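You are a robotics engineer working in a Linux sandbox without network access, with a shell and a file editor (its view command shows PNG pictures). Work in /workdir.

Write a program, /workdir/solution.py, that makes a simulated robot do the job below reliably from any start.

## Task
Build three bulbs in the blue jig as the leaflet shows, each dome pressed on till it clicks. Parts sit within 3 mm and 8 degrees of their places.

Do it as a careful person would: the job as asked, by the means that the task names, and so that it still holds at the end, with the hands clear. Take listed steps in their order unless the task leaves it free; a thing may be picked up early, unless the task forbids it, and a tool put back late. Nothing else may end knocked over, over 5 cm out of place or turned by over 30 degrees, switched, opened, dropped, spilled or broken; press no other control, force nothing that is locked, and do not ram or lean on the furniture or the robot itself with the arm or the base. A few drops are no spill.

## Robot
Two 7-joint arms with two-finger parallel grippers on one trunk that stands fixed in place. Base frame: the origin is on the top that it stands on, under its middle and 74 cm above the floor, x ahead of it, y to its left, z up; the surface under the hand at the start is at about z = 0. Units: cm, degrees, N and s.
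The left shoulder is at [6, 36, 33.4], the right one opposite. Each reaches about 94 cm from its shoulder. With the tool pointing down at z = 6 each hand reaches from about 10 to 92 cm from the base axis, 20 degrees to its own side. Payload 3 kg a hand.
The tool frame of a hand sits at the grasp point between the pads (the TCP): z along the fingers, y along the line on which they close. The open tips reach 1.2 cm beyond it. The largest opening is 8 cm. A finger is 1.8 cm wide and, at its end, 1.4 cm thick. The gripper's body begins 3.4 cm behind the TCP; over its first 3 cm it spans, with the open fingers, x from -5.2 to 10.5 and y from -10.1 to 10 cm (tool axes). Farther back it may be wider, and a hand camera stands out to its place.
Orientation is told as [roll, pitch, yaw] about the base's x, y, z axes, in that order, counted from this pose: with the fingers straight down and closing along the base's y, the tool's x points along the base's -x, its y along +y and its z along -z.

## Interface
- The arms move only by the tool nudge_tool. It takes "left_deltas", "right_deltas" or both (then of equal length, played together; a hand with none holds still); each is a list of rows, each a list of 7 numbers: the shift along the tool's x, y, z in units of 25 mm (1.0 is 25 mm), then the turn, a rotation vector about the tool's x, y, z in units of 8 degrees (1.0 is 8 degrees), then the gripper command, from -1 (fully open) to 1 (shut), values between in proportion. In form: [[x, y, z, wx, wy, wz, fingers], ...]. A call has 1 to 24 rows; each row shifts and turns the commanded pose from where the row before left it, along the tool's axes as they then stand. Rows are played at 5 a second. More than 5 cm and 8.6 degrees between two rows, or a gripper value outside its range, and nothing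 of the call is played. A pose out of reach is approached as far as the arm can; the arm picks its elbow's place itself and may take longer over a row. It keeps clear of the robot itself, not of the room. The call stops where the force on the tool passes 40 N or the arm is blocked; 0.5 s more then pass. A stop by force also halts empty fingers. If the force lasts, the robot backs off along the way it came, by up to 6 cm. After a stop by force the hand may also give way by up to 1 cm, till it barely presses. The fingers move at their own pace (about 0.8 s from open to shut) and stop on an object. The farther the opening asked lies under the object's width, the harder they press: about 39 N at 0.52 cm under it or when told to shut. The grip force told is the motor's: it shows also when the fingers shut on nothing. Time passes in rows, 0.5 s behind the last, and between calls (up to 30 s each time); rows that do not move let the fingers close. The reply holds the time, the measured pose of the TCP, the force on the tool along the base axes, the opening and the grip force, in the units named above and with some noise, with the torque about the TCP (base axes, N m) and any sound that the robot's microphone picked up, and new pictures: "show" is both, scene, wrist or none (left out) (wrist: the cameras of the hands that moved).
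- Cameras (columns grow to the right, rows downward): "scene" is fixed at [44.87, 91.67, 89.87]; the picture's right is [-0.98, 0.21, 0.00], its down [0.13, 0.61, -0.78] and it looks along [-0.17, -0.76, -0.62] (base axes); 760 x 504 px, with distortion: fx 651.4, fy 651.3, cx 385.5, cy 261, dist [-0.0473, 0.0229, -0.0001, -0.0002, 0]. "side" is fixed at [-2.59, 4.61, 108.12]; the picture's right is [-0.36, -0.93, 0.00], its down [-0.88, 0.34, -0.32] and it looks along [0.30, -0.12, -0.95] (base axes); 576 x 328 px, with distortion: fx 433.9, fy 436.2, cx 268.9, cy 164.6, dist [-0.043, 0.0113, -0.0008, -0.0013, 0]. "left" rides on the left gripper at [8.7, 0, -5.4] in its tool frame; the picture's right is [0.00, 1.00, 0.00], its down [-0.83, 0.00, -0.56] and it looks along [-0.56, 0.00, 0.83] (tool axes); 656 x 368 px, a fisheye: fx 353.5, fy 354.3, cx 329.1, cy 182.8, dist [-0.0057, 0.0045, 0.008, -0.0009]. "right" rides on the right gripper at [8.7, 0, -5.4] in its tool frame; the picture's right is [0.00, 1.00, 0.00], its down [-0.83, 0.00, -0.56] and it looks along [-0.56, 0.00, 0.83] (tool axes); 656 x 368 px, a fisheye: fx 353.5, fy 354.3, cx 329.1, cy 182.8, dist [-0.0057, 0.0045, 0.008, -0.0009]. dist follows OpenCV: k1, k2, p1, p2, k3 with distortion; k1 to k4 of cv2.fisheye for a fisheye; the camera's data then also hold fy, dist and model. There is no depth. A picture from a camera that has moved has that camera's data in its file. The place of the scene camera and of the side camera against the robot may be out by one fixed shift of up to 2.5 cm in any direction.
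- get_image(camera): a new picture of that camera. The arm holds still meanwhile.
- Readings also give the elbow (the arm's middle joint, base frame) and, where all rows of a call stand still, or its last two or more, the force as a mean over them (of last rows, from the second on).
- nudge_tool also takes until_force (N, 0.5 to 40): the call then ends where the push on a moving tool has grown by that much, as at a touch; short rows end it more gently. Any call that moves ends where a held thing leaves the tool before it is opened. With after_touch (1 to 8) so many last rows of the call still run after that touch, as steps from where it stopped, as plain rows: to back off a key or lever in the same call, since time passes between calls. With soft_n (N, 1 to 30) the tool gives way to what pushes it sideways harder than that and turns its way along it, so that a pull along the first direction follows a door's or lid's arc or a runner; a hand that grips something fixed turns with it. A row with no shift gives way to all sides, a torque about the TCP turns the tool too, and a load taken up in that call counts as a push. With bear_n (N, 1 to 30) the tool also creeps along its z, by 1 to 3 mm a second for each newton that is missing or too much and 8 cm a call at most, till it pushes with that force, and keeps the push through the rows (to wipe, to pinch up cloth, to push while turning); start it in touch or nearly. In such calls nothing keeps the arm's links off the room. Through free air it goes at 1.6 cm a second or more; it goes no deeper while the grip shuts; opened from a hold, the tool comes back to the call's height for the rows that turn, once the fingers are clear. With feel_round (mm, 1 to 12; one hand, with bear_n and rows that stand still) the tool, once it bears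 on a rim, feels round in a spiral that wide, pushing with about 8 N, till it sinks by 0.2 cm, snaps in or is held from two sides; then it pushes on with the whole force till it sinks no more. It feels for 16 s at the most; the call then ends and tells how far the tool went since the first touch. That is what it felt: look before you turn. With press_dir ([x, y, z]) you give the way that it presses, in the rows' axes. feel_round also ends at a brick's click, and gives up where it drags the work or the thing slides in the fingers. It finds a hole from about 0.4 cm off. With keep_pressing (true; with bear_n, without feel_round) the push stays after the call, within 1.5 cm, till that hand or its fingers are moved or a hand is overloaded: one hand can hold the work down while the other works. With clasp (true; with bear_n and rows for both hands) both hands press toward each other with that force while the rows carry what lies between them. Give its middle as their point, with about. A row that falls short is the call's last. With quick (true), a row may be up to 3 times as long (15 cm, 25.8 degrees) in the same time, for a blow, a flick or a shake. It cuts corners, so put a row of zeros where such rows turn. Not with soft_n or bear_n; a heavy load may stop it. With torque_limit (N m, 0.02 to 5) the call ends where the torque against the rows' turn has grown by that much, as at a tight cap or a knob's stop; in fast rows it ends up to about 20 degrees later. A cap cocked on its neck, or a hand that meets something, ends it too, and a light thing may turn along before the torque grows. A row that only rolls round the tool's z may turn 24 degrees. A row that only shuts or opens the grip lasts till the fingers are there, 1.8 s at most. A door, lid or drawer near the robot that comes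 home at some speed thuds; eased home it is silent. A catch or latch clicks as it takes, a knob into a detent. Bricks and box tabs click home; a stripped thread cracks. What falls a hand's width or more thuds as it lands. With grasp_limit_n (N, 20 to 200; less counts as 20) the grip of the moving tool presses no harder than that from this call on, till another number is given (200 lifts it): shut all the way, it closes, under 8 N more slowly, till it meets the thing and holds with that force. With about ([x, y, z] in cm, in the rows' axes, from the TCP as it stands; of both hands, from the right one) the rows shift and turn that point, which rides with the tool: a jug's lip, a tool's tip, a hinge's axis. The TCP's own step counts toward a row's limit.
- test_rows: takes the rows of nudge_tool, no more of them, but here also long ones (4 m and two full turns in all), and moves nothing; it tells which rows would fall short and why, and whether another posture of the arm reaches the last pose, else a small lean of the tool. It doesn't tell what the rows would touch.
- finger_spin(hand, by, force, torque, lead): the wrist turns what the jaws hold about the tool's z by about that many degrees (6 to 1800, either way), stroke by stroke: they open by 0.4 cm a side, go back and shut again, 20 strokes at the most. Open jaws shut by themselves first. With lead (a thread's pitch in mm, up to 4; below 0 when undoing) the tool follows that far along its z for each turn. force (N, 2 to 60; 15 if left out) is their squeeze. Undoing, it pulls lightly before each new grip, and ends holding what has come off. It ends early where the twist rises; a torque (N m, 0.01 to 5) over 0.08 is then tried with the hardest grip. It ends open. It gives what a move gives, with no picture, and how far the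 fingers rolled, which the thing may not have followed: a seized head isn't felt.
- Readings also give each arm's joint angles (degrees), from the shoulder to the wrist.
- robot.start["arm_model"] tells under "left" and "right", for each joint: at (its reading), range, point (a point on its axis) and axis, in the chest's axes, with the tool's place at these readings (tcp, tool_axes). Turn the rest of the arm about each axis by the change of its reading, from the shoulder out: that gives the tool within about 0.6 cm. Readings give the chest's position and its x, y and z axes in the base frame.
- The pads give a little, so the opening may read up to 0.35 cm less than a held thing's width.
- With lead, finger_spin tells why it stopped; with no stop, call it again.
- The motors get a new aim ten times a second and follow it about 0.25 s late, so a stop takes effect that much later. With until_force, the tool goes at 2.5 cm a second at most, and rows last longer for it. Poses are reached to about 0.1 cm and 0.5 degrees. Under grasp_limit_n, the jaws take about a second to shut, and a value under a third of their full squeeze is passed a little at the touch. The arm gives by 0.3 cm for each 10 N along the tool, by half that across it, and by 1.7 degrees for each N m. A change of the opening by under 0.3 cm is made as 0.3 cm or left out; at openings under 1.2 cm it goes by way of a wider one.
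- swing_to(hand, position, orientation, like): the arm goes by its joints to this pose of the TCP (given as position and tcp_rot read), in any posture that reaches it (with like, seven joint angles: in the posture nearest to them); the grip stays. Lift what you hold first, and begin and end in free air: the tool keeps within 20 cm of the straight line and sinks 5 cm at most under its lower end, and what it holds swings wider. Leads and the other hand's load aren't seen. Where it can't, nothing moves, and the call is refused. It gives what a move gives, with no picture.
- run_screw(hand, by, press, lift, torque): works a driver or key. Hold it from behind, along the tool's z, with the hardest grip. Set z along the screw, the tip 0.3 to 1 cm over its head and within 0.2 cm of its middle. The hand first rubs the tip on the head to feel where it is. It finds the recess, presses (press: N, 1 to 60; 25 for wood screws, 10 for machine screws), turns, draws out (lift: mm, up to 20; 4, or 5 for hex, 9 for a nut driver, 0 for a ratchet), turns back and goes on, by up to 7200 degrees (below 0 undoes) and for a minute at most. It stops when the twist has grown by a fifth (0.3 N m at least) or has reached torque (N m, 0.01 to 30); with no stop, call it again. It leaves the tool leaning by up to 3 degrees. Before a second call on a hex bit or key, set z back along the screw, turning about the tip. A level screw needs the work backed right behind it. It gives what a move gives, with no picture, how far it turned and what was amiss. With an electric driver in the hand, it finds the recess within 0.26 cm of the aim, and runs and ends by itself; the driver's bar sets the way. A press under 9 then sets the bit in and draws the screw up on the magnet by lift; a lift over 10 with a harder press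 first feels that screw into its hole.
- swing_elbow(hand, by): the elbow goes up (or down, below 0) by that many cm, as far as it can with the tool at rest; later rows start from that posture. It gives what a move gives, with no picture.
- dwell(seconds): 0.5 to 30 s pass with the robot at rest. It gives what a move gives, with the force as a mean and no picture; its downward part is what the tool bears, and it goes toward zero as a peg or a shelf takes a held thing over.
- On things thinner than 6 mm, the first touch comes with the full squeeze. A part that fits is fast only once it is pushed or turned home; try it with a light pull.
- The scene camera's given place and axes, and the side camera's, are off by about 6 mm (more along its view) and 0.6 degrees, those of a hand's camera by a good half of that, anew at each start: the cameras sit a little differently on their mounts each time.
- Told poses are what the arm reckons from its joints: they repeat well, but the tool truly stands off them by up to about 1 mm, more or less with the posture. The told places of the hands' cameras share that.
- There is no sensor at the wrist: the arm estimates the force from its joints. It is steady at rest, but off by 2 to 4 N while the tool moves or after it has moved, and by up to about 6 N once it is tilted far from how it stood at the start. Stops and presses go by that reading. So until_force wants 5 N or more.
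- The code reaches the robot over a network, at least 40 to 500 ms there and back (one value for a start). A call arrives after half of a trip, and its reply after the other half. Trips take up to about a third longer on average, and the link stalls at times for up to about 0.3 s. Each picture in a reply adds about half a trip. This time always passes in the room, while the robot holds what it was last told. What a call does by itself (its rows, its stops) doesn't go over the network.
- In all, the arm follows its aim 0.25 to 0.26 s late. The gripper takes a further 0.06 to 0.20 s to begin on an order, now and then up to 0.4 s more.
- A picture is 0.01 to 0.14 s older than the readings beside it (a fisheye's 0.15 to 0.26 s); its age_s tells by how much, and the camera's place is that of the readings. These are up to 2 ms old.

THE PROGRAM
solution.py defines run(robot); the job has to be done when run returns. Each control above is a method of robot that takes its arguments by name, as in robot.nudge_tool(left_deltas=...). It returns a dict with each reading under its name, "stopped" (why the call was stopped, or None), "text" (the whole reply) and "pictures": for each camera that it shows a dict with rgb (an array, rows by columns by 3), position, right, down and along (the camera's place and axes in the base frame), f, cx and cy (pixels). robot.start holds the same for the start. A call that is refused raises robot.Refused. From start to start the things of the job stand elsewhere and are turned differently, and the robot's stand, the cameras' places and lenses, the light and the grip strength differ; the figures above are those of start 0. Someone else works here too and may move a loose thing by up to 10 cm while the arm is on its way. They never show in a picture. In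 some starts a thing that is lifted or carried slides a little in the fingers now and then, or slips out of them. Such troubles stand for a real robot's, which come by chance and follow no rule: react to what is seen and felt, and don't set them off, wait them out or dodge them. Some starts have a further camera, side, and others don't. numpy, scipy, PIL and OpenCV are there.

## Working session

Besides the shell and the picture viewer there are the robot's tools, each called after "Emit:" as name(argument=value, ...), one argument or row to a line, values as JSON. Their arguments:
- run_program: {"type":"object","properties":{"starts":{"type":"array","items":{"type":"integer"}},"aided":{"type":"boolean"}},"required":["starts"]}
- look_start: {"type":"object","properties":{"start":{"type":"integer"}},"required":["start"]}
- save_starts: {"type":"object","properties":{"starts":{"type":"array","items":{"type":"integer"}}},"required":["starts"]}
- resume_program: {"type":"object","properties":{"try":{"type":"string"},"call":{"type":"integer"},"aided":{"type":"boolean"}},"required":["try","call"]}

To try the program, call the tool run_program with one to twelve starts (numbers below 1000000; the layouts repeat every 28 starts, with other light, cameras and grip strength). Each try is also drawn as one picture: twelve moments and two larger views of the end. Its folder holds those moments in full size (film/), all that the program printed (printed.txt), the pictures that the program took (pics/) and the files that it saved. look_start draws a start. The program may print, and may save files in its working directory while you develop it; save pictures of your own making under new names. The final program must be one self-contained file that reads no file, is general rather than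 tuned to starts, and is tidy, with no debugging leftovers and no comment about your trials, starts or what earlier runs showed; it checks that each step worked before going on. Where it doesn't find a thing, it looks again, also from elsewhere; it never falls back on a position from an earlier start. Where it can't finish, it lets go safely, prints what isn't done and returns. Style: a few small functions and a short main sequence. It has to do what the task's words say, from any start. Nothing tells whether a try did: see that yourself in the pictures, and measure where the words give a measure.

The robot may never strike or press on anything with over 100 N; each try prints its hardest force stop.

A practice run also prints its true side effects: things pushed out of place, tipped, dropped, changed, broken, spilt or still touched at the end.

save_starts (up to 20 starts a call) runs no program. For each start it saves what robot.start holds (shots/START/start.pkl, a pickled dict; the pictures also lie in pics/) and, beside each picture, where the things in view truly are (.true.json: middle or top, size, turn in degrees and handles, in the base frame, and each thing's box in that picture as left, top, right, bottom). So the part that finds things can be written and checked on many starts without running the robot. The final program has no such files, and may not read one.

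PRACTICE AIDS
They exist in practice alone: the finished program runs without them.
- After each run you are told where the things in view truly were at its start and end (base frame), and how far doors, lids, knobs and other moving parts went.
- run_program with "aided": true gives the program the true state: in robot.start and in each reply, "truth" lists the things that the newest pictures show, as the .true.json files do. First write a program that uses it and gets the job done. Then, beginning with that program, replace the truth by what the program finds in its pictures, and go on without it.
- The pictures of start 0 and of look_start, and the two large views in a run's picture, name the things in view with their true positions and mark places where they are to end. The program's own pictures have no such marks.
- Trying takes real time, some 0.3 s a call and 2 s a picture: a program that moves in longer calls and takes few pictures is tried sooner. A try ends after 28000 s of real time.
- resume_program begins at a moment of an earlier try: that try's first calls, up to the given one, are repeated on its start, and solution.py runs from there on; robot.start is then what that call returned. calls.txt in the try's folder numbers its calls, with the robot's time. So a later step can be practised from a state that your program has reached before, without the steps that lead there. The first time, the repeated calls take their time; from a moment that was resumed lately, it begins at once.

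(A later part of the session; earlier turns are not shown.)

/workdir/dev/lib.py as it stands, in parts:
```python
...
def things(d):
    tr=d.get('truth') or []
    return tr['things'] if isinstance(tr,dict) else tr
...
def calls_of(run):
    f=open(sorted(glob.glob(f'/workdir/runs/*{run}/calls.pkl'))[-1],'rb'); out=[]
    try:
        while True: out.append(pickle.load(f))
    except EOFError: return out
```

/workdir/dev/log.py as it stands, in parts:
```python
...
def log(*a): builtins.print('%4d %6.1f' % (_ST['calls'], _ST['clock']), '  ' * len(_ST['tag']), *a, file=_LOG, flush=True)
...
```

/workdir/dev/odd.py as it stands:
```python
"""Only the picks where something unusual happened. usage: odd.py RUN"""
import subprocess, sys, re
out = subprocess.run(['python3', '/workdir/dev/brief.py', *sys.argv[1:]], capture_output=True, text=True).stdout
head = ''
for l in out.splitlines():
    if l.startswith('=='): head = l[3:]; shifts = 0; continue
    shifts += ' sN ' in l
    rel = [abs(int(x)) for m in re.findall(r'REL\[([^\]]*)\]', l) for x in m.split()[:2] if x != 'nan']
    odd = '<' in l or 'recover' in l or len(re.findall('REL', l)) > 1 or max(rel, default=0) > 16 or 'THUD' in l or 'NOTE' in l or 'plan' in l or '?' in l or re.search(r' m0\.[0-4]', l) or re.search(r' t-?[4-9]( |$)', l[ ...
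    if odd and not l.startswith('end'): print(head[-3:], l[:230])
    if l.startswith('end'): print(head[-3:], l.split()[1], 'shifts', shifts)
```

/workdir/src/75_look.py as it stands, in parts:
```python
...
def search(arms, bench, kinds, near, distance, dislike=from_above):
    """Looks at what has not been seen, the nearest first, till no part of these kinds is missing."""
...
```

Emit:
run_program(
  starts=[121,122,123,125,126,129,130,131,132,133,134,135],
  aided=true,
)

```text
start 121: the program ran to its end; ended at 715 s after 442 calls; force stops 0; side effects: none; picture: runs/023_start121/film.png
truly, at the start (base frame, cm): bulb body middle [44.8, 7.6, 3.4], turned -104.0 degrees; bulb driver middle [35.0, 30.8, 1.5], turned 151.0 degrees; diode plate middle [41.4, -22.7, 0.7], turned -106.0 degrees; bulb body middle [40.0, -7.8, 3.4], turned -98.0 degrees; bulb driver middle [32.1, 25.5, 2.1], turned -4.0 degrees; diode plate middle [26.3, -35.4, 0.7], turned -1.0 degrees; bulb body middle [15.3, 4.9, 3.4], turned 31.0 degrees; bulb driver middle [25.8, 35.0, 1.5], turned 11.0 degrees; diode plate middle [36.0, -63.6, 0.7], turned -83.0 degrees; opal dome middle [14.2, -9.3, 2.1], turned -154.0 degrees; opal dome middle [9.6, -20.4, 2.1], turned 157.0 degrees; opal dome middle [41.6, -40.6, 2.1], turned 143.0 degrees; leaflet middle [60.9, -7.6, 13.3], turned -90.0 degrees
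truly, at the end (base frame, cm): bulb body middle [29.2, -21.8, 4.6], turned -90.0 degrees; bulb driver middle [29.2, -13.0, 5.5], turned -90.0 degrees; diode plate middle [29.2, -13.0, 7.8], turned -136.0 degrees; bulb body middle [29.2, -13.0, 4.6], turned -90.0 degrees; bulb driver middle [29.2, -4.2, 5.5], turned -89.0 degrees; diode plate middle [29.2, -4.2, 7.8], turned 145.0 degrees; bulb body middle [29.2, -4.2, 4.6], turned 90.0 degrees; bulb driver middle [29.2, -21.8, 5.5], turned -90.0 degrees; diode plate middle [29.2, -21.8, 7.8], turned 4.0 degrees; opal dome middle [29.2, -4.2, 9.4], turned -124.0 degrees; opal dome middle [29.2, -21.8, 9.4], turned -174.0 degrees; opal dome middle [29.2, -13.0, 9.4], turned -157.0 degrees

start 122: the program ran to its end; ended at 815 s after 458 calls; force stops 0; side effects: none; picture: runs/023_start122/film.png
truly, at the start (base frame, cm): bulb body middle [17.5, -10.2, 3.4], turned 3.0 degrees; bulb driver middle [43.6, 5.7, 1.5], turned 56.0 degrees; diode plate middle [22.8, -19.0, 0.7], turned -47.0 degrees; bulb body middle [27.0, 21.1, 4.0], turned -87.0 degrees; bulb driver middle [32.7, 21.7, 2.1], turned -117.0 degrees; diode plate middle [12.4, -18.3, 0.7], turned 171.0 degrees; bulb body middle [49.6, 16.2, 3.4], turned 165.0 degrees; bulb driver middle [17.9, -4.0, 1.5], turned 155.0 degrees; diode plate middle [16.4, -43.7, 0.7], turned 109.0 degrees; opal dome middle [3.7, -20.5, 2.1], turned 165.0 degrees; opal dome middle [39.5, -26.5, 2.1], turned -164.0 degrees; opal dome middle [45.1, -42.0, 2.1], turned 44.0 degrees; leaflet middle [58.9, -13.2, 13.3], turned -90.0 degrees
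truly, at the end (base frame, cm): bulb body middle [29.2, -13.0, 4.6], turned 90.0 degrees; bulb driver middle [29.2, -13.0, 5.5], turned -90.0 degrees; diode plate middle [29.2, -13.0, 7.8], turned -77.0 degrees; bulb body middle [29.2, -4.2, 4.6], turned -88.0 degrees; bulb driver middle [29.2, -21.8, 5.5], turned -89.0 degrees; diode plate middle [29.2, -4.2, 7.8], turned -158.0 degrees; bulb body middle [29.2, -21.8, 4.6], turned 90.0 degrees; diode plate middle [29.2, -21.8, 7.8], turned -160.0 degrees; opal dome middle [29.2, -4.2, 9.4], turned -134.0 degrees; opal dome middle [29.2, -13.0, 9.4], turned 166.0 degrees; opal dome middle [29.2, -21.8, 9.4], turned 135.0 degrees

start 123: the program ran to its end; ended at 912 s after 457 calls; force stops 0; side effects: none; picture: runs/023_start123/film.png
truly, at the start (base frame, cm): bulb body middle [42.4, -28.9, 3.4], turned 176.0 degrees; bulb driver middle [38.3, -10.4, 0.5], turned 118.0 degrees; diode plate middle [8.6, -55.8, 0.7], turned 151.0 degrees; bulb body middle [28.4, -19.6, 4.0], turned -176.0 degrees; bulb driver middle [15.7, -44.1, 1.5], turned 50.0 degrees; diode plate middle [17.2, -52.2, 0.7], turned 16.0 degrees; bulb body middle [35.4, -58.2, 3.4], turned 27.0 degrees; bulb driver middle [16.9, -6.5, 1.5], turned 153.0 degrees; diode plate middle [37.7, -94.6, 0.7], turned -118.0 degrees; opal dome middle [42.2, -41.7, 2.1], turned -140.0 degrees; opal dome middle [18.2, -63.7, 2.1], turned -7.0 degrees; opal dome middle [7.9, -86.1, 2.1], turned 38.0 degrees; leaflet middle [60.1, 33.0, 13.3], turned -90.0 degrees; scrap tray middle [32.2, 6.0, 1.5], turned -90.0 degrees
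truly, at the end (base frame, cm): bulb body middle [29.2, -44.2, 4.6], turned 91.0 degrees; bulb driver middle [29.2, -53.0, 5.5], turned -88.0 degrees; diode plate middle [29.1, -53.0, 7.8], turned -117.0 degrees; bulb body middle [29.2, -53.0, 4.6], turned 91.0 degrees; bulb driver middle [29.2, -61.8, 5.5], turned -94.0 degrees; diode plate middle [29.2, -61.8, 7.8], turned 101.0 degrees; bulb body middle [29.2, -61.8, 4.6], turned 85.0 degrees; diode plate middle [29.2, -44.2, 7.8], turned -88.0 degrees; opal dome middle [29.2, -44.2, 9.4], turned -140.0 degrees; opal dome middle [29.2, -61.8, 9.4], turned -37.0 degrees; opal dome middle [29.2, -53.0, 9.4], turned 39.0 degrees

start 125: the program ran to its end; ended at 886 s after 526 calls; force stops 0; side effects: none; picture: runs/023_start125/film.png
truly, at the start (base frame, cm): bulb body middle [16.7, -25.8, 3.4], turned 142.0 degrees; bulb driver middle [45.1, -12.5, 1.5], turned 96.0 degrees; diode plate middle [42.1, -39.6, 0.7], turned 73.0 degrees; bulb body middle [23.0, -4.7, 4.0], turned -153.0 degrees; bulb driver middle [39.9, -8.9, 1.5], turned 46.0 degrees; diode plate middle [26.1, -72.4, 0.7], turned -161.0 degrees; bulb body middle [40.1, -16.9, 2.0], turned 61.0 degrees; bulb driver middle [42.4, -13.1, 1.5], turned 83.0 degrees; diode plate middle [36.7, -77.0, 0.7], turned -18.0 degrees; opal dome middle [39.6, -27.9, 2.1], turned -106.0 degrees; opal dome middle [19.9, -42.7, 2.1], turned 40.0 degrees; opal dome middle [34.8, -60.2, 2.1], turned 147.0 degrees; leaflet middle [59.3, -31.5, 13.3], turned -93.0 degrees
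truly, at the end (base frame, cm): bulb body middle [29.2, -29.2, 4.6], turned 89.0 degrees; bulb driver middle [29.2, -38.0, 5.5], turned -90.0 degrees; diode plate middle [29.1, -29.2, 7.8], turned 132.0 degrees; bulb body middle [29.2, -38.0, 4.6], turned 90.0 degrees; bulb driver middle [29.2, -46.8, 5.5], turned -90.0 degrees; diode plate middle [29.2, -38.1, 7.8], turned -102.0 degrees; bulb body middle [29.2, -46.8, 4.6], turned 90.0 degrees; bulb driver middle [29.2, -29.2, 5.5], turned -91.0 degrees; diode plate middle [29.2, -46.7, 7.8], turned -18.0 degrees; opal dome middle [29.2, -29.2, 9.4], turned -112.0 degrees; opal dome middle [29.2, -38.0, 9.4], turned -50.0 degrees; opal dome middle [29.2, -46.8, 9.4], turned 118.0 degrees

start 126: the program ran to its end; ended at 708 s after 445 calls; force stops 0; side effects: none; picture: runs/023_start126/film.png
truly, at the start (base frame, cm): bulb body middle [13.7, 10.5, 3.4], turned -155.0 degrees; bulb driver middle [35.2, 44.0, 1.5], turned -71.0 degrees; diode plate middle [11.7, 2.0, 0.7], turned -97.0 degrees; bulb body middle [26.7, 34.7, 4.0], turned 171.0 degrees; bulb driver middle [40.1, -8.0, 1.5], turned 145.0 degrees; diode plate middle [34.9, -20.9, 0.7], turned -27.0 degrees; bulb body middle [37.5, 17.6, 3.4], turned 179.0 degrees; bulb driver middle [39.9, -0.9, 1.5], turned -178.0 degrees; diode plate middle [16.0, -19.3, 0.7], turned 93.0 degrees; opal dome middle [7.4, -19.9, 2.1], turned -169.0 degrees; opal dome middle [9.9, -9.0, 2.1], turned -91.0 degrees; opal dome middle [33.4, -7.8, 2.1], turned 144.0 degrees; leaflet middle [54.2, 3.7, 13.3], turned -91.0 degrees; scrap tray middle [27.2, 61.0, 1.5], turned -90.0 degrees
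truly, at the end (base frame, cm): bulb body middle [24.2, 10.8, 4.6], turned -91.0 degrees; bulb driver middle [24.2, -6.8, 5.5], turned -90.0 degrees; diode plate middle [24.2, 10.9, 7.8], turned 145.0 degrees; bulb body middle [24.2, 2.0, 4.6], turned -90.0 degrees; bulb driver middle [24.2, 2.0, 5.5], turned -91.0 degrees; diode plate middle [24.2, 2.0, 7.8], turned -28.0 degrees; bulb body middle [24.2, -6.8, 4.6], turned 90.0 degrees; bulb driver middle [24.2, 10.8, 5.5], turned -91.0 degrees; diode plate middle [24.2, -6.8, 7.8], turned 93.0 degrees; opal dome middle [24.2, 10.8, 9.4], turned -139.0 degrees; opal dome middle [24.2, 2.0, 9.4], turned -61.0 degrees; opal dome middle [24.2, -6.8, 9.4], turned 114.0 degrees; frosted lens middle [24.2, 88.0, 11.2], turned -90.0 degrees

start 129: the program ran to its end; ended at 764 s after 427 calls; force stops 0; side effects: none; picture: runs/023_start129/film.png
truly, at the start (base frame, cm): bulb body middle [12.8, -1.1, 3.4], turned -117.0 degrees; bulb driver middle [16.7, 7.4, 1.5], turned 8.0 degrees; diode plate middle [12.6, -17.9, 0.7], turned 159.0 degrees; bulb body middle [34.3, 31.2, 2.0], turned 26.0 degrees; bulb driver middle [10.9, 14.1, 1.5], turned 10.0 degrees; diode plate middle [16.2, -9.8, 0.7], turned 167.0 degrees; bulb body middle [38.8, -2.3, 3.4], turned -133.0 degrees; bulb driver middle [13.4, 10.0, 1.5], turned -10.0 degrees; diode plate middle [19.0, -48.0, 0.7], turned -129.0 degrees; opal dome middle [39.0, -18.4, 2.1], turned -38.0 degrees; opal dome middle [38.8, -40.0, 2.1], turned 93.0 degrees; opal dome middle [52.2, -49.4, 2.1], turned 179.0 degrees; leaflet middle [61.5, -8.7, 13.3], turned -91.0 degrees
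truly, at the end (base frame, cm): bulb body middle [29.2, -4.2, 4.6], turned -91.0 degrees; bulb driver middle [29.2, -4.2, 5.5], turned -91.0 degrees; diode plate middle [29.2, -4.2, 7.8], turned -175.0 degrees; bulb body middle [29.2, -21.8, 4.6], turned 89.0 degrees; bulb driver middle [29.2, -21.8, 5.5], turned -91.0 degrees; diode plate middle [29.1, -13.0, 7.8], turned 169.0 degrees; bulb body middle [29.2, -13.0, 4.6], turned -88.0 degrees; bulb driver middle [29.2, -13.0, 5.5], turned -88.0 degrees; diode plate middle [29.2, -21.8, 7.8], turned -131.0 degrees; opal dome middle [29.2, -13.0, 9.4], turned 53.0 degrees; opal dome middle [29.2, -4.2, 9.4], turned 153.0 degrees; opal dome middle [29.2, -21.8, 9.4], turned -91.0 degrees

start 130: the program ran to its end; ended at 1056 s after 527 calls; force stops 0; side effects: none; picture: runs/023_start130/film.png
truly, at the start (base frame, cm): bulb body middle [21.3, -25.4, 4.0], turned 171.0 degrees; bulb driver middle [28.5, -48.0, 1.5], turned 138.0 degrees; diode plate middle [35.4, -65.8, 0.7], turned 107.0 degrees; bulb body middle [36.6, -50.2, 3.4], turned 8.0 degrees; bulb driver middle [22.0, -32.3, 2.1], turned 19.0 degrees; diode plate middle [18.4, -88.4, 0.7], turned 113.0 degrees; bulb body middle [8.1, -61.0, 3.4], turned 117.0 degrees; bulb driver middle [29.8, -53.1, 1.5], turned 153.0 degrees; diode plate middle [33.7, -100.2, 0.7], turned -82.0 degrees; opal dome middle [15.9, -74.9, 2.1], turned 2.0 degrees; opal dome middle [27.2, -107.9, 2.1], turned 83.0 degrees; opal dome middle [5.2, -90.0, 2.1], turned -10.0 degrees; scrap tray middle [27.2, 1.0, 1.5], turned -90.0 degrees; leaflet middle [55.1, 28.0, 13.3], turned -90.0 degrees; frosted lens middle [24.2, 28.0, 11.2],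 turned -90.0 degrees; screw barrel middle [24.2, 28.0, 8.9], turned -90.0 degrees
truly, at the end (base frame, cm): bulb body middle [24.2, -58.0, 4.6], turned -90.0 degrees; bulb driver middle [24.2, -66.8, 5.5], turned -89.0 degrees; diode plate middle [24.2, -66.7, 7.8], turned 48.0 degrees; bulb body middle [24.2, -66.8, 4.6], turned -89.0 degrees; bulb driver middle [24.2, -49.2, 5.5], turned -90.0 degrees; diode plate middle [24.2, -58.0, 7.8], turned 110.0 degrees; bulb body middle [24.2, -49.2, 4.6], turned 90.0 degrees; bulb driver middle [24.2, -58.0, 5.5], turned -90.0 degrees; diode plate middle [24.1, -49.2, 7.8], turned -25.0 degrees; opal dome middle [24.2, -66.8, 9.4], turned 7.0 degrees; opal dome middle [24.2, -58.0, 9.4], turned 54.0 degrees; opal dome middle [24.2, -49.2, 9.4], turned 50.0 degrees

start 131: the program ran to its end; ended at 759 s after 489 calls; force stops 0; side effects: none; picture: runs/023_start131/film.png
truly, at the start (base frame, cm): bulb body middle [3.7, -15.8, 3.4], turned 148.0 degrees; bulb driver middle [33.0, 1.7, 1.5], turned -175.0 degrees; diode plate middle [48.4, -71.1, 0.7], turned 179.0 degrees; bulb body middle [9.8, -2.7, 3.4], turned -65.0 degrees; bulb driver middle [41.4, -15.3, 1.5], turned -84.0 degrees; diode plate middle [22.7, -61.0, 0.7], turned -131.0 degrees; bulb body middle [26.2, -28.3, 3.4], turned 116.0 degrees; bulb driver middle [43.5, -36.9, 1.5], turned -107.0 degrees; diode plate middle [20.5, -78.6, 0.7], turned 115.0 degrees; opal dome middle [41.9, -48.9, 2.1], turned 101.0 degrees; opal dome middle [36.5, -79.1, 2.1], turned 112.0 degrees; opal dome middle [35.8, -63.3, 2.1], turned 49.0 degrees; leaflet middle [58.2, -32.5, 13.3], turned -93.0 degrees
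truly, at the end (base frame, cm): bulb body middle [29.2, -43.0, 4.6], turned 91.0 degrees; bulb driver middle [29.2, -43.0, 5.5], turned -89.0 degrees; diode plate middle [29.3, -43.0, 7.8], turned -149.0 degrees; bulb body middle [29.2, -51.8, 4.6], turned -90.0 degrees; bulb body middle [29.2, -34.2, 4.6], turned 91.0 degrees; diode plate middle [29.2, -51.7, 7.8], turned 174.0 degrees; opal dome middle [29.2, -51.8, 9.4], turned 100.0 degrees; opal dome middle [29.2, -43.0, 9.4], turned 113.0 degrees; opal dome middle [29.2, -34.2, 9.4], turned 110.0 degrees

start 132: the program ran to its end; ended at 688 s after 414 calls; force stops 0; side effects: none; picture: runs/023_start132/film.png
truly, at the start (base frame, cm): bulb body middle [21.9, 19.1, 3.4], turned 178.0 degrees; bulb driver middle [37.8, 7.6, 1.5], turned 46.0 degrees; diode plate middle [30.0, -49.9, 0.7], turned 4.0 degrees; bulb body middle [39.4, -27.6, 3.4], turned -104.0 degrees; bulb driver middle [39.4, -5.6, 1.5], turned 89.0 degrees; diode plate middle [18.1, -28.7, 0.7], turned -106.0 degrees; bulb body middle [15.4, 5.7, 3.4], turned -112.0 degrees; bulb driver middle [24.4, 1.4, 2.1], turned -107.0 degrees; diode plate middle [26.6, -72.3, 0.7], turned -180.0 degrees; opal dome middle [14.6, -16.8, 2.1], turned -165.0 degrees; opal dome middle [44.5, -50.5, 2.1], turned 110.0 degrees; opal dome middle [3.5, -63.3, 2.1], turned 73.0 degrees; leaflet middle [60.4, -10.5, 13.3], turned -85.0 degrees
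truly, at the end (base frame, cm): bulb body middle [29.2, -31.8, 4.6], turned 90.0 degrees; bulb driver middle [29.2, -32.3, 5.7], turned -90.0 degrees; diode plate middle [30.0, -49.9, 0.7], turned 4.0 degrees; bulb body middle [29.2, -14.2, 4.6], turned -89.0 degrees; bulb driver middle [29.2, -23.0, 5.5], turned -90.0 degrees; diode plate middle [45.9, 21.0, 0.7], turned 75.0 degrees; bulb body middle [29.2, -23.0, 4.6], turned -90.0 degrees; bulb driver middle [29.2, -14.2, 5.5], turned -89.0 degrees; diode plate middle [26.6, -72.3, 0.7], turned -180.0 degrees; opal dome middle [14.6, -16.8, 2.1], turned -165.0 degrees; opal dome middle [44.5, -50.5, 2.1], turned 110.0 degrees; opal dome middle [3.5, -63.3, 2.1], turned 73.0 degrees
Not finished, as no driver can be brought into the jig: socket 1 lacks its plate, dome; socket 2 lacks its plate, dome; socket 3 lacks its driver, plate, dome.

start 133: the program ran to its end; ended at 654 s after 441 calls; force stops 0; side effects: none; picture: runs/023_start133/film.png
truly, at the start (base frame, cm): bulb body middle [24.9, 28.9, 3.4], turned -130.0 degrees; bulb driver middle [29.8, 46.3, 2.1], turned 179.0 degrees; diode plate middle [38.8, 6.0, 0.7], turned -122.0 degrees; bulb body middle [39.2, 26.2, 3.4], turned 174.0 degrees; bulb driver middle [10.1, 47.3, 1.5], turned -151.0 degrees; diode plate middle [48.5, -3.2, 0.7], turned -53.0 degrees; bulb body middle [18.0, 17.5, 3.4], turned -79.0 degrees; bulb driver middle [9.2, 55.7, 1.5], turned -109.0 degrees; diode plate middle [12.3, -0.2, 0.7], turned 168.0 degrees; opal dome middle [21.1, 4.2, 2.1], turned -166.0 degrees; opal dome middle [31.9, -5.4, 2.1], turned 92.0 degrees; opal dome middle [50.0, -14.5, 2.1], turned 145.0 degrees;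 scrap tray middle [32.2, 76.0, 1.5], turned -90.0 degrees; leaflet middle [57.0, 25.8, 13.3], turned -88.0 degrees
truly, at the end (base frame, cm): bulb body middle [29.2, 8.2, 4.6], turned -89.0 degrees; bulb driver middle [29.2, 8.2, 5.5], turned -89.0 degrees; diode plate middle [29.2, 8.1, 7.8], turned -61.0 degrees; bulb body middle [29.2, 25.8, 4.6], turned -89.0 degrees; bulb driver middle [29.2, 17.0, 5.5], turned -89.0 degrees; diode plate middle [29.3, 25.7, 7.8], turned -24.0 degrees; bulb body middle [29.2, 17.0, 4.6], turned -89.0 degrees; bulb driver middle [29.2, 25.8, 5.5], turned -89.0 degrees; diode plate middle [29.2, 17.1, 7.8], turned 79.0 degrees; opal dome middle [29.2, 8.2, 9.4], turned -165.0 degrees; opal dome middle [29.2, 17.0, 9.4], turned 93.0 degrees; opal dome middle [29.2, 25.8, 9.4], turned -154.0 degrees

start 134: the program ran to its end; ended at 768 s after 444 calls; force stops 0; side effects: none; picture: runs/023_start134/film.png
truly, at the start (base frame, cm): bulb body middle [43.7, 21.2, 3.4], turned -109.0 degrees; bulb driver middle [26.0, 20.7, 2.1], turned 126.0 degrees; diode plate middle [40.0, -18.5, 0.7], turned -35.0 degrees; bulb body middle [23.2, -15.1, 3.4], turned 78.0 degrees; bulb driver middle [22.7, 1.0, 1.5], turned 155.0 degrees; diode plate middle [28.7, -31.9, 0.7], turned -180.0 degrees; bulb body middle [23.6, 13.6, 4.0], turned -172.0 degrees; bulb driver middle [29.5, 13.2, 2.1], turned -40.0 degrees; diode plate middle [19.0, -63.2, 0.7], turned 133.0 degrees; opal dome middle [43.5, -35.8, 2.1], turned -89.0 degrees; opal dome middle [3.9, -51.1, 2.1], turned 3.0 degrees; opal dome middle [35.9, -49.4, 2.1], turned -145.0 degrees; leaflet middle [61.0, -13.5, 13.3], turned -87.0 degrees
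truly, at the end (base frame, cm): bulb body middle [29.2, -21.8, 4.6], turned -86.0 degrees; bulb driver middle [29.2, -21.8, 5.5], turned -86.0 degrees; diode plate middle [29.2, -13.0, 7.8], turned 57.0 degrees; bulb body middle [29.2, -13.0, 4.6], turned 90.0 degrees; diode plate middle [29.2, -21.8, 7.8], turned -176.0 degrees; bulb body middle [29.2, -4.2, 4.6], turned 91.0 degrees; bulb driver middle [29.2, -4.2, 5.5], turned -89.0 degrees; diode plate middle [29.2, -4.2, 7.8], turned -75.0 degrees; opal dome middle [29.2, -4.2, 9.4], turned -54.0 degrees; opal dome middle [29.2, -21.8, 9.4], turned -83.0 degrees; opal dome middle [29.2, -13.0, 9.4], turned -56.0 degrees

start 135: the program ran to its end; ended at 562 s after 311 calls; force stops 0; side effects: none; picture: runs/023_start135/film.png
truly, at the start (base frame, cm): bulb body middle [41.9, 32.2, 3.4], turned 151.0 degrees; bulb driver middle [38.0, 46.5, 1.5], turned -89.0 degrees; diode plate middle [16.7, -7.2, 0.7], turned 81.0 degrees; bulb body middle [10.8, 6.4, 3.4], turned 156.0 degrees; bulb driver middle [32.6, 12.4, 0.5], turned -150.0 degrees; diode plate middle [19.2, -38.1, 0.7], turned 48.0 degrees; bulb body middle [35.3, -10.0, 2.0], turned 111.0 degrees; bulb driver middle [22.7, 3.0, 1.5], turned -116.0 degrees; diode plate middle [23.1, -22.7, 0.7], turned 180.0 degrees; opal dome middle [44.3, -10.6, 2.1], turned 152.0 degrees; opal dome middle [41.3, -26.6, 2.1], turned 7.0 degrees; opal dome middle [32.9, -40.9, 2.1], turned 69.0 degrees; leaflet middle [61.5, -9.2, 13.3], turned -92.0 degrees
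truly, at the end (base frame, cm): bulb body middle [29.2, -3.0, 4.6], turned 90.0 degrees; bulb driver middle [29.2, 5.8, 5.5], turned -90.0 degrees; diode plate middle [13.8, -13.0, 0.7], turned 21.0 degrees; bulb body middle [29.2, 5.8, 4.6], turned -90.0 degrees; bulb driver middle [32.6, 12.4, 0.5], turned -150.0 degrees; diode plate middle [19.2, -38.1, 0.7], turned 48.0 degrees; bulb body middle [29.2, -11.8, 4.6], turned 89.0 degrees; bulb driver middle [29.2, -11.8, 5.5], turned -91.0 degrees; diode plate middle [23.1, -22.7, 0.7], turned 180.0 degrees; opal dome middle [12.0, 13.0, 2.1], turned -118.0 degrees; opal dome middle [41.3, -26.6, 2.1], turned 7.0 degrees; opal dome middle [32.9, -40.9, 2.1], turned 69.0 degrees
Not finished, as no driver can be brought into the jig: socket 1 lacks its plate, dome; socket 2 lacks its driver, plate, dome; socket 3 lacks its plate, dome.
```

```bash
cd /workdir; python3 dev/odd.py 023 | cut -c1-200; grep -n "driver" runs/023_start132/log.txt | tail -12 | cut -c1-180
```

```text
121 271 r plate (26,-35) s0 c8.5 <the fingers have missed the plate> recover search <the plate is gone> recover search
121 714.8s shifts 1
122 87 r body (27,21) s0 c1.9 m0.85 REL[4 1 -9] !1.12 t1 <the body is gone> recover search
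122 815.1s shifts 2
123 83 r body (35,-58) s2 c4.3 m0.82 REL[1 -6 -4] !1.10 t0 t-4
123 108 r body (42,-29) s0 c5.5 RR m0.83 REL[2 3 -14] !1.08 t0 t4
123 136 r body (28,-20) s1 c7.3 R m0.83 REL[5 -3 -5] !2.65 m0.84 REL[1 -6 2] !1.08 t1
123 911.7s shifts 2
125 171 r body (37,-17) sN c17.0 m0.28 !0.86
125 191 r body (42,-66) sN c10.1 m0.49 !-0.04 t30
125 240 l driver (42,-13) s0 c4.0 m0.91 REL[-26 -6 16] !5.20 m0.91 REL[-21 4 28] !z8.18 p-0.02
125 885.8s shifts 4
126 87 l body (37,18) s2 c2.1 m0.75 REL[-3 -2 -3] !1.14 t0 t-9
126 114 l body (27,35) s1 c6.2 <the fingers have missed the body> recover search <the body can't be made out> recover search t-8
126 256 r plate (12,2) s0 c4.9 !z4.75 <something is in the way to the plate> recover search
126 269 l plate (12,2) s1 c6.5 !z4.76 <something is in the way to the plate> recover search
126 707.5s shifts 0
129 763.4s shifts 1
130 104 l driver (22,-32) sN c13.7 <the fingers have missed the driver> recover search <the driver can't be made out> recover search
130 133 r driver (21,-32) sN c14.7 RR m0.94 !-0.11 t8
130 183 r body (8,-61) s0 c6.2 R m0.92 REL[4 -5 -8] !1.13 t0 t-9
130 461 r dome (27,-108) s1 c6.7 RR m0.61 REL[5 -6 15] !7.70 m0.71 REL[2 -1 16] !7.67 m0.71 REL[6 6 19] !7.64 !z12.7 SNAP p0.05
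130 1056.0s shifts 4
131 118 r body (4,-16) s2 c9.9 NO recover put_aside RRR m0.86 !-0.15 search t-65
131 759.1s shifts 1
132 88 l body (39,-28) s0 c1.0 m0.85 REL[1 0 -7] !2.16 m0.85 REL[10 -1 -7] !1.15 t1 t68
132 225 r driver (38,8) s2 c7.6 RR m0.89 REL[-22 -1 19] !4.23 !z7.94 p-0.26 !z8.31 <something is in the way to the driver> recover search search search NO NO
132 688.1s shifts 1
133 86 r body (25,29) s2 c4.0 m0.84 REL[12 -2 -21] !1.11 t1 t-6
133 133 l driver (30,46) s2 c6.0 RRR m0.88 REL[-28 -8 17] !z8.18 p-0.02
133 164 l driver (10,47) sN c19.6 m0.49 !-0.02
133 186 r driver (20,-13) s1 c5.4 RR m0.87 REL[-15 -3 19] !5.13 m0.87 REL[-30 -0 19] !z8.17 p-0.03
133 653.7s shifts 2
134 85 l body (23,-15) s1 c0.6 m0.87 REL[5 -6 -6] !1.16 t0 t7
134 134 l body (44,21) s2 c1.7 m0.91 REL[1 -10 4] !1.18 t4
134 161 l driver (42,-1) s1 c1.2 m0.87 REL[-25 -6 24] !5.09 m0.87 REL[-21 -7 18] !z8.21 p0.01
134 224 l driver (26,21) s2 c6.1 RRR m0.87 REL[-32 -4 26] !5.15 m0.87 REL[-33 2 30] !z8.19 p-0.01
134 399 r dome (4,-51) s2 c10.4 <the right hand didn't get to its place> recover search
134 768.2s shifts 1
135 561.4s shifts 4
99: 211  351.5    HELD driver m0.88 w0.80 prior err [-0.07  0.04  0.04] err [-0.07  0.06  0.03] tilt 0.4/1 yaw -89/-89.0
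101: 217  359.8  check  <plan left <driver [ 29.15 -14.31   4.  ] yaw-89 tilt0.0 m0.91 d23> cost1.7 sock0 goal[ 29.22 -14.32   4.  ] g[0. 0. 0.]>
104: 222  367.0  inspect   <driver [37.92  7.5   0.  ] yaw46 tilt0.0 m0.96 d23>
106: 225  370.0  pick  <plan right <driver [37.84  7.51  0.  ] yaw45 tilt0.0 m0.94 d23> cost7.6 sock2 goal[ 29.16 -31.91   4.  ] g[0. 0. 0.]>
108: 232  384.4    REFIT driver True moved [-0.07 -0.08 -0.  ] err [-0.03 -0.18 -0.  ] tilt 0.0/0 yaw 47/46.0
111: 240  400.5  insert  <plan right <driver [37.77  7.42 -0.  ] yaw47 tilt0.0 m0.94 d23> cost7.6 sock2 goal[ 29.16 -31.91   4.  ] g[0. 0. 0.]>
113: 242  401.6    HELD driver m0.89 w0.80 prior err [0.13 0.07 0.02] err [ 0.13 -0.08  0.03] tilt 0.1/0 yaw -90/-90.0
116: 248  410.6  check  <plan right <driver [ 29.16 -31.91   4.  ] yaw-90 tilt0.0 m0.94 d23> cost7.6 sock2 goal[ 29.11 -31.89   4.  ] g[0. 0. 0.]>
120: 257  423.6    STUCK something is in the way to the driver
122: 258  424.6    search   [body driver plate dome] [ 29.15 -31.92   8.31] 36
137: 310  511.7  search   [driver] [ 29.15 -23.11  -0.  ] 36 
152: 362  601.0  search   [driver] [ 29.15 -23.11  -0.  ] 30 
```

```bash
cd /workdir && sed -n 106,121p runs/023_start132/log.txt | cut -c1-170; awk '$1>=240 && $1<=258' runs/023_start132/trace.txt | cut -c1-150; cat > dev/t_x.py <<'EOF'
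exec(open('/workdir/dev/lib.py').read())
c=calls_of('start132')
for i in range(241,258):
    print(i+1,[(t['centre'],t.get('tilt'),t.get('yaw')) for t in things(c[i][2]) if t['name'].endswith('driver') and abs(t['centre'][1]+32)<3])
print()
for run in sorted(glob.glob('/workdir/runs/02[23]_*')):
    L=open(run+'/log.txt').read().splitlines(); out=[]
    for a,b in zip(L,L[1:]):
        if 'HELD driver' in a and 'SEAT' in b:
            f=lambda s:[float(x) for x in s.split()]
            import re
            h=re.findall(r'\[([^\]]*)\]',a); s=re.findall(r'\[([^\]]*)\]',b)
            out.append('(%+.0f %+.0f|%+.0f %+.0f)'%(100*f(h[1])[0],100*f(h[1])[1],100*f(s[1])[0],100*f(s[1])[1]))
    print(run[-3:],*out[:6])
EOF
python3 dev/t_x.py
```

```text
 225  370.0  pick  <plan right <driver [37.84  7.51  0.  ] yaw45 tilt0.0 m0.94 d23> cost7.6 sock2 goal[ 29.16 -31.91   4.  ] g[0. 0. 0.]>
 232  384.4    pic 38 r T[37.89  7.57 10.13][-0.   0.1 44.9]
 232  384.4    REFIT driver True moved [-0.07 -0.08 -0.  ] err [-0.03 -0.18 -0.  ] tilt 0.0/0 yaw 47/46.0
 236  392.0  REFUSED swing_to right from T[37.77  7.41 10.2 ][-0.   0.1 47.2] [ 55.   20.5  -1.1 129.7   0.8  29.9   6. ] to [39.94 -2.61 26.24] [-35.7  17.7  88.1 125.  
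 237  395.1  REFUSED swing_to right from T[47.96  8.12 20.5 ][ 37.5 -15.5   1.9] [ 10.1  19.1  43.2 127.2  77.1   0.8 -31.7] to [39.94 -2.61 26.24] [-35.7  17.7  88.1 125
 240  400.5  insert  <plan right <driver [37.77  7.42 -0.  ] yaw47 tilt0.0 m0.94 d23> cost7.6 sock2 goal[ 29.16 -31.91   4.  ] g[0. 0. 0.]>
 242  401.6    pic 39 r T[ 29.14 -31.94  13.37][  0.   0. -90.]
 242  401.6    HELD driver m0.89 w0.80 prior err [0.13 0.07 0.02] err [ 0.13 -0.08  0.03] tilt 0.1/0 yaw -90/-90.0
 242  401.6    SEAT shift [-0.05  0.02 -0.22] err [-0.09 -0.09  0.22] REL [-0.22 -0.01  0.19]
 245  406.8    ! row 5   F by as muc  [ 29.23 -31.82   7.93] w 0.8 foot 4.23
 248  410.6  check  <plan right <driver [ 29.16 -31.91   4.  ] yaw-90 tilt0.0 m0.94 d23> cost7.6 sock2 goal[ 29.11 -31.89   4.  ] g[0. 0. 0.]>
 252  416.4      ! row 5   F by as muc  [ 29.1  -31.86   7.94] w 0.82 
 253  417.8    press = -0.26 
 257  423.6    ! row 6   F by as muc  [ 29.15 -31.92   8.31] w 1.92 
 257  423.6    STUCK something is in the way to the driver
 257  423.6  recover  
 240  400.5  r swing off4 T[ 29.13 -31.96  13.37][  0.    0.  -89.7] w0.80 F [-0.  2. -1.] [-79.  12.  98. 156. 153. -28. -47.]  
 241  401.6 insert r dwell  T[ 29.14 -31.94  13.37][  0.   0. -90.] w0.80 F [-1.  1. -1.]   
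 242  401.6 insert r get_i  T[ 29.14 -31.94  13.37][  0.   0. -90.] w0.80 F [-1.  1. -1.]   
 243  402.7 insert r nudge n1 g0.00  T[ 29.16 -31.87  13.37][ -0.    0.2 -89.7] w0.80 F [-0.  1. -0.]   
 244  405.0 insert r nudge n5 g0.00 until=8 T[ 29.22 -31.88   9.04][ -0.    0.2 -89.7] w0.80 F [-0.  0. -0.]   
 245  406.8 insert r nudge n5 g0.00 until=6 T[ 29.23 -31.82   7.93][  0.1   0.2 -89.7] w0.80 F [-0.  0. -0.]  stopped in row 5 ( 
 246  407.6 insert r nudge n1 g0.00  T[ 29.24 -31.88   8.37][  0.2   0.3 -89.6] w0.80 F [-0.  1. -0.]   
 247  409.1 insert r nudge n1 g1.25 grasp=25 T[ 29.19 -31.88   8.37][ -0.2  -0.2 -89.7] w1.03 F [ 0.  0. -0.]   
 248  410.6 insert r nudge n4 g1.25  T[ 29.18 -31.94  13.36][ -0.2  -0.2 -89.7] w1.04 F [-0.  1. -1.]   
 249  411.6 press r nudge n1 g0.00 grasp=25 T[ 29.19 -31.94  13.38][ -0.2  -0.2 -89.7] w0.82 F [-0.  1. -0.]   
 250  412.4 press r nudge n1 g0.00  T[ 29.08 -31.96  13.37][ -0.2  -0.2 -89.7] w0.82 F [ 0.  1. -0.]   
 251  414.7 press r nudge n5 g0.00 until=8 T[ 29.04 -31.89   8.87][ -0.2  -0.2 -89.7] w0.82 F [ 0.  0. -0.]   
 252  416.4 press r nudge n5 g0.00 until=6 T[ 29.1  -31.86   7.94][ -0.2  -0.2 -89.7] w0.82 F [1. 1. 1.]  stopped in row 5 ( 
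 253  417.8 press r nudge n4 g0.00  T[ 29.1  -31.9   13.41][ -0.2  -0.2 -89.7] w0.82 F [-1.  1. -1.]   
 254  418.8 check r nudge n1 g1.90 grasp=25 T[ 29.1  -31.89  13.39][ -0.2  -0.2 -89.7] w1.92 F [-1.  1. -1.]   
 255  419.8 check r swing off6 T[ 29.17 -31.89  13.38][  0.1   0.1 -90.1] w1.92 F [-1.  1. -0.] [-79.  14.  98. 156. 151. -28. -44.]  
 256  420.6 check r nudge n1 g1.90  T[ 29.15 -31.9   13.37][  0.2   0.2 -90.1] w1.92 F [-1.  1. -0.]   
 257  423.6 check r nudge n6 g1.90 until=8 T[ 29.15 -31.92   8.31][  0.2   0.2 -90.1] w1.92 F [ 0. -1.  1.]  stopped in row 6 ( 
 258  424.6 recover r nudge n2 g1.90  T[ 29.07 -31.91  11.26][  0.2   0.  -90. ] w1.92 F [ 1.  0. -1.]   
242 [([29.1, -32.1, 11.2], 0, -90.0)]
243 [([29.2, -32.0, 11.2], 0, -89.0)]
244 [([29.2, -32.0, 6.9], 0, -89.0)]
245 [([29.3, -32.0, 5.8], 0, -89.0)]
246 [([29.3, -32.0, 6.2], 0, -89.0)]
247 [([29.2, -32.1, 6.0], 4, -90.0)]
248 [([29.2, -32.1, 11.0], 4, -90.0)]
249 [([29.2, -32.1, 10.9], 4, -90.0)]
250 [([29.1, -32.1, 10.9], 4, -90.0)]
251 [([29.1, -32.1, 6.4], 4, -90.0)]
252 [([29.1, -32.0, 5.5], 4, -90.0)]
253 [([29.1, -32.1, 11.0], 4, -90.0)]
254 [([29.2, -32.3, 5.7], 37, -89.0)]
255 [([29.2, -32.3, 5.7], 37, -89.0)]
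256 [([29.2, -32.3, 5.7], 37, -89.0)]
257 [([29.2, -32.3, 5.7], 37, -90.0)]
258 [([29.2, -32.3, 5.7], 37, -90.0)]

112 (+17 -3|-3 +5) (+7 -4|-6 +4) (+2 -16|-0 -13)
113
114 (+12 +8|-4 +11) (-0 +19|+4 +14) (-1 +15|+8 +13)
115 (+12 +11|+2 +19) (+2 -0|-5 +3) (+7 +18|-1 +12)
116 (+8 -0|-11 -4) (+17 -1|-7 +0) (+10 -16|+1 -15)
117 (+7 -4|+17 -8) (+12 -1|+10 -6) (+6 +1|-5 +1)
118 (+6 -13|-2 -11) (+9 -11|-4 -11) (-16 +3|-9 +6)
119 (+15 -1|+4 -8) (-8 -12|+4 -8) (+4 +4|+3 +3)
120 (+1 +6|-7 +9) (+8 -7|+1 -1) (+1 +10|-11 +7)
124 (-8 -8|+0 -8) (+4 -2|+1 -2) (+7 -8|+4 -7)
127 (+4 +2|+1 +1) (+3 +5|-3 +1) (+17 +3|+5 -1)
128 (+45 -19|-18 -22) (+44 -20|-14 -20) (+42 -18|-26 +1) (+41 -19|-26 +1) (+40 -18|-4 -22) (+46 -23|-26 +1)
121 (+17 -3|+6 -4) (-4 +2|+3 -1) (+6 -6|+21 -3)
122 (-8 +3|+1 +0) (-4 +0|+6 -6) (-1 +3|+6 +2)
123 (+4 +1|+2 -5) (-4 -2|+1 -3) (+6 +5|-3 +6)
125 (+13 +2|-13 -4) (+14 -6|-7 -2) (+7 -1|-1 -5) (+3 -5|+1 -7)
126 (+7 -3|+5 +0) (-7 +2|+2 -3) (+1 +4|+4 +10)
129 (+12 -7|-1 -4) (+7 -6|+0 +1) (+11 -20|+13 -18)
130 (+0 +6|-10 +2) (-5 +6|-15 +1) (-7 -5|-15 -5)
131 (+8 +2|-6 -2) (+7 -8|-0 -6) (-3 -3|-6 -3)
132 (-1 +1|+15 -2) (-7 +6|-12 +2) (+13 -8|-9 -9)
133 (+8 +6|-20 -2) (+16 +8|+0 +5) (+23 +4|-8 +4) (+14 -2|+17 -2)
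134 (+10 +9|-15 +2) (+9 +11|-13 +4) (-1 +9|+1 +10) (+14 +5|-18 +0) (+17 +1|-16 +3)
135 (+7 +13|+1 +12) (-1 +14|-9 +12)
```

```bash
cd /workdir && cat > dev/t_rel.py <<'EOF'
exec(open('/workdir/dev/lib.py').read())
import re
f=lambda s:np.array([float(x) for x in s.split()])
for kind in ('driver','body','plate','dome'):
  rows=[]
  for run in sorted(sum([glob.glob(f'/workdir/runs/{a}_*') for a in sys.argv[1:]],[])):
    if run.endswith('128'): continue
    L=open(run+'/log.txt').read().splitlines()
    for a,b in zip(L,L[1:]):
        if 'HELD '+kind in a and 'SEAT' in b:
            h=re.findall(r'\[([^\]]*)\]',a); s=re.findall(r'\[([^\]]*)\]',b)
            rows.append(np.r_[f(s[2]),f(s[0])[2],f(h[1])])
  r=np.array(rows); r=r[np.isfinite(r).all(1)&(np.abs(r).max(1)<1)]
  k=np.polyfit(r[:,3],r[:,0],1)
  print(kind,len(r),'REL mean',r[:,:3].mean(0),'sd',r[:,:3].std(0),'max',np.abs(r[:,:3]).max(0),'| shift z %.2f sd %.2f'%(r[:,3].mean(),r[:,3].std()),'fit',k,'res sd %.3f'%(r[:,0]-np.polyval(k,r[:,3])).std())
ws=[]
for run in sorted(sum([glob.glob(f'/workdir/runs/{a}_*') for a in sys.argv[1:]],[])):
    L=open(run+'/trace.txt').read().splitlines()
    ws+=[float(re.search(r' w([\d.]+)',l).group(1)) for l in L if 'g1.25 grasp' in l]
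print(np.sort(ws)[:14],np.median(ws),max(ws),len(ws))
EOF
python3 dev/t_rel.py 022 023
```

```text
driver 69 REL mean [-0.07 -0.01  0.06] sd [0.11 0.04 0.11] max [0.33 0.08 0.3 ] | shift z -0.10 sd 0.03 fit [ 0.34 -0.04] res sd 0.113
body 70 REL mean [ 0.03 -0.02 -0.06] sd [0.04 0.04 0.06] max [0.15 0.15 0.21] | shift z -0.02 sd 0.05 fit [0.43 0.04] res sd 0.036
plate 60 REL mean [ 0.03 -0.   -0.04] sd [0.06 0.03 0.06] max [0.14 0.07 0.15] | shift z -0.07 sd 0.03 fit [0.07 0.03] res sd 0.062
dome 79 REL mean [-0.03  0.    0.14] sd [0.06 0.04 0.04] max [0.17 0.1  0.25] | shift z -0.09 sd 0.03 fit [-0.25 -0.05] res sd 0.056
[1.03 1.19 1.19 1.2  1.2  1.2  1.2  1.2  1.2  1.2  1.2  1.2  1.21 1.21] 1.29 1.3 65
```

```bash
cd /workdir && for s in 134 133 125 132; do grep -A1 "HELD driver" runs/023_start$s/log.txt | grep -B1 SEAT | grep -v '^--' | cut -c17-120 | paste - - | sed 's/HELD driver//; s/tilt.*\t//' | tail -3; done; grep -h "REFIT driver" runs/023_start13[34]/log.txt | cut -c17-110
```

```text
ELD driver m0.91 w0.80 prior err [-0.01  0.05 -0.  ] err [-0.01  0.09  0.05] EAT shift [-0.05 -0.02 -0.09] err [0.01 0.1  0.09] REL [0.02 0.01 0.04]
ELD driver m0.87 w0.80 prior err [ 0.14 -0.07 -0.01] err [ 0.14  0.05 -0.17] EAT shift [ 0.07 -0.18 -0.09] err [-0.18  0.    0.09] REL [-0.32 -0.04  0.26]
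ELD driver m0.87 w0.80 prior err [ 0.17 -0.02 -0.2 ] err [ 0.17  0.01 -0.23] EAT shift [ 0.1  -0.16 -0.08] err [-0.16  0.03  0.08] REL [-0.33  0.02  0.3 ]
ELD driver m0.87 w0.81 prior err [0.16 0.05 0.06] err [ 0.16  0.08 -0.13] EAT shift [-0.04  0.12 -0.06] err [0.   0.05 0.06] REL [-0.15 -0.03  0.19]
ELD driver m0.87 w0.81 prior err [ 0.23  0.05 -0.1 ] err [ 0.23  0.04 -0.11] EAT shift [-0.03  0.1  -0.08] err [-0.08  0.04  0.08] REL [-0.3  -0.    0.19]
ELD driver m0.88 w0.81 prior err [ 0.14 -0.1   0.05] err [ 0.14 -0.02  0.14] EAT shift [ 0.07 -0.05 -0.13] err [ 0.17 -0.02  0.13] REL [ 0.03 -0.   -0.01]
ELD driver m0.91 w0.79 prior err [ 0.14 -0.08 -0.37] err [ 0.14 -0.06 -0.24] EAT shift [ 0.08  0.06 -0.05] err [-0.07 -0.02  0.05] REL [-0.21  0.04  0.28]
ELD driver m0.88 w0.78 prior err [ 0.07 -0.03 -0.16] err [ 0.07 -0.01 -0.  ] EAT shift [-0.06 -0.02 -0.12] err [-0.01 -0.05  0.12] REL [-0.08 -0.04  0.12]
ELD driver m0.91 w0.78 prior err [0.03 0.02 0.05] err [ 0.03 -0.05  0.09] EAT shift [ 0.09 -0.02 -0.12] err [ 0.01 -0.07  0.12] REL [-0.02 -0.01  0.03]
ELD driver m0.92 w0.80 prior err [-0.01  0.17  0.04] err [-0.01  0.01  0.24] EAT shift [ 0.08  0.07 -0.12] err [ 0.15 -0.02  0.13] REL [ 0.16 -0.04 -0.11]
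ELD driver m0.88 w0.80 prior err [-0.07  0.04  0.04] err [-0.07  0.06  0.03] EAT shift [ 0.07 -0.01 -0.08] err [-0.12  0.02  0.08] REL [-0.05 -0.05  0.05]
ELD driver m0.89 w0.80 prior err [0.13 0.07 0.02] err [ 0.13 -0.08  0.03] EAT shift [-0.05  0.02 -0.22] err [-0.09 -0.09  0.22] REL [-0.22 -0.01  0.19]
EFIT driver True moved [ 0.1  -0.01  0.  ] err [ 0.02 -0.14  0.  ] tilt 0.0/0 yaw -179/179.0
EFIT driver True moved [-0.04  0.06  0.  ] err [-0.08 -0.14  0.  ] tilt 0.0/0 yaw -152/-151.0
EFIT driver True moved [-0.11  0.1   0.  ] err [-0.15 -0.    0.  ] tilt 0.0/0 yaw -179/-180.0
EFIT driver True moved [0.04 0.03 0.  ] err [-0.   -0.15  0.  ] tilt 0.0/0 yaw -108/-109.0
EFIT driver True moved [ 0.01 -0.04  0.  ] err [-0.03 -0.15  0.  ] tilt 0.0/0 yaw -151/-150.0
EFIT driver True moved [-0.07  0.01  0.  ] err [-0.03 -0.12  0.  ] tilt 0.0/0 yaw 153/155.0
EFIT driver True moved [-0.05  0.    0.  ] err [ 0.01 -0.16  0.  ] tilt 0.0/0 yaw 136/135.0
EFIT driver True moved [-0.17  0.15  0.  ] err [-0.08 -0.05 -0.  ] tilt 0.0/0 yaw -39/-40.0
EFIT driver True moved [ 0.1 -0.2  0. ] err [ 0.05 -0.14  0.  ] tilt 0.0/0 yaw 126/126.0
```

```bash
cd /workdir && cat > dev/t_x.py <<'EOF'
exec(open('/workdir/dev/lib.py').read())
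import re
f=lambda s:np.array([float(x) for x in s.split()])
rows=[]
for run in sorted(glob.glob('/workdir/runs/02[23]_*')):
    if run.endswith('128'): continue
    L=open(run+'/log.txt').read().splitlines(); first=False
    for a,b in zip(L,L[1:]):
        if 'insert' in a: first=True
        if 'HELD driver' in a and 'SEAT' in b and first:
            first=False; h=re.findall(r'\[([^\]]*)\]',a); s=re.findall(r'\[([^\]]*)\]',b)
            rows.append((f(s[2])[0],f(s[0])[2],f(h[1])[2]-f(h[0])[2]))
r=np.array(rows); print(len(r),'dz',np.sort(r[:,2]).round(2)[[0,1,2,-3,-2,-1]])
for ks in (0,0.81):
  for share in (0,.5,.7,.85,1):
    x=r[:,0]-ks*r[:,1]-1.14*share*r[:,2]; print(ks,share,'mean %.3f sd %.3f'%(x.mean(),x.std()),np.sort(x)[[0,1,-2,-1]])
EOF
python3 dev/t_x.py
```

```text
65 dz [-0.19 -0.17 -0.16  0.28  0.33  0.34]
0 0 mean -0.057 sd 0.106 [-0.32 -0.28  0.14  0.16]
0 0.5 mean -0.087 sd 0.065 [-0.23 -0.23  0.03  0.05]
0 0.7 mean -0.099 sd 0.059 [-0.23 -0.21  0.    0.01]
0 0.85 mean -0.108 sd 0.060 [-0.25 -0.25  0.02  0.03]
0 1 mean -0.117 sd 0.066 [-0.31 -0.31  0.03  0.07]
0.81 0 mean 0.022 sd 0.104 [-0.25 -0.24  0.22  0.26]
0.81 0.5 mean -0.009 sd 0.059 [-0.16 -0.14  0.08  0.14]
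0.81 0.7 mean -0.021 sd 0.051 [-0.12 -0.12  0.06  0.1 ]
0.81 0.85 mean -0.030 sd 0.051 [-0.17 -0.16  0.06  0.08]
0.81 1 mean -0.039 sd 0.057 [-0.23 -0.22  0.05  0.12]
```

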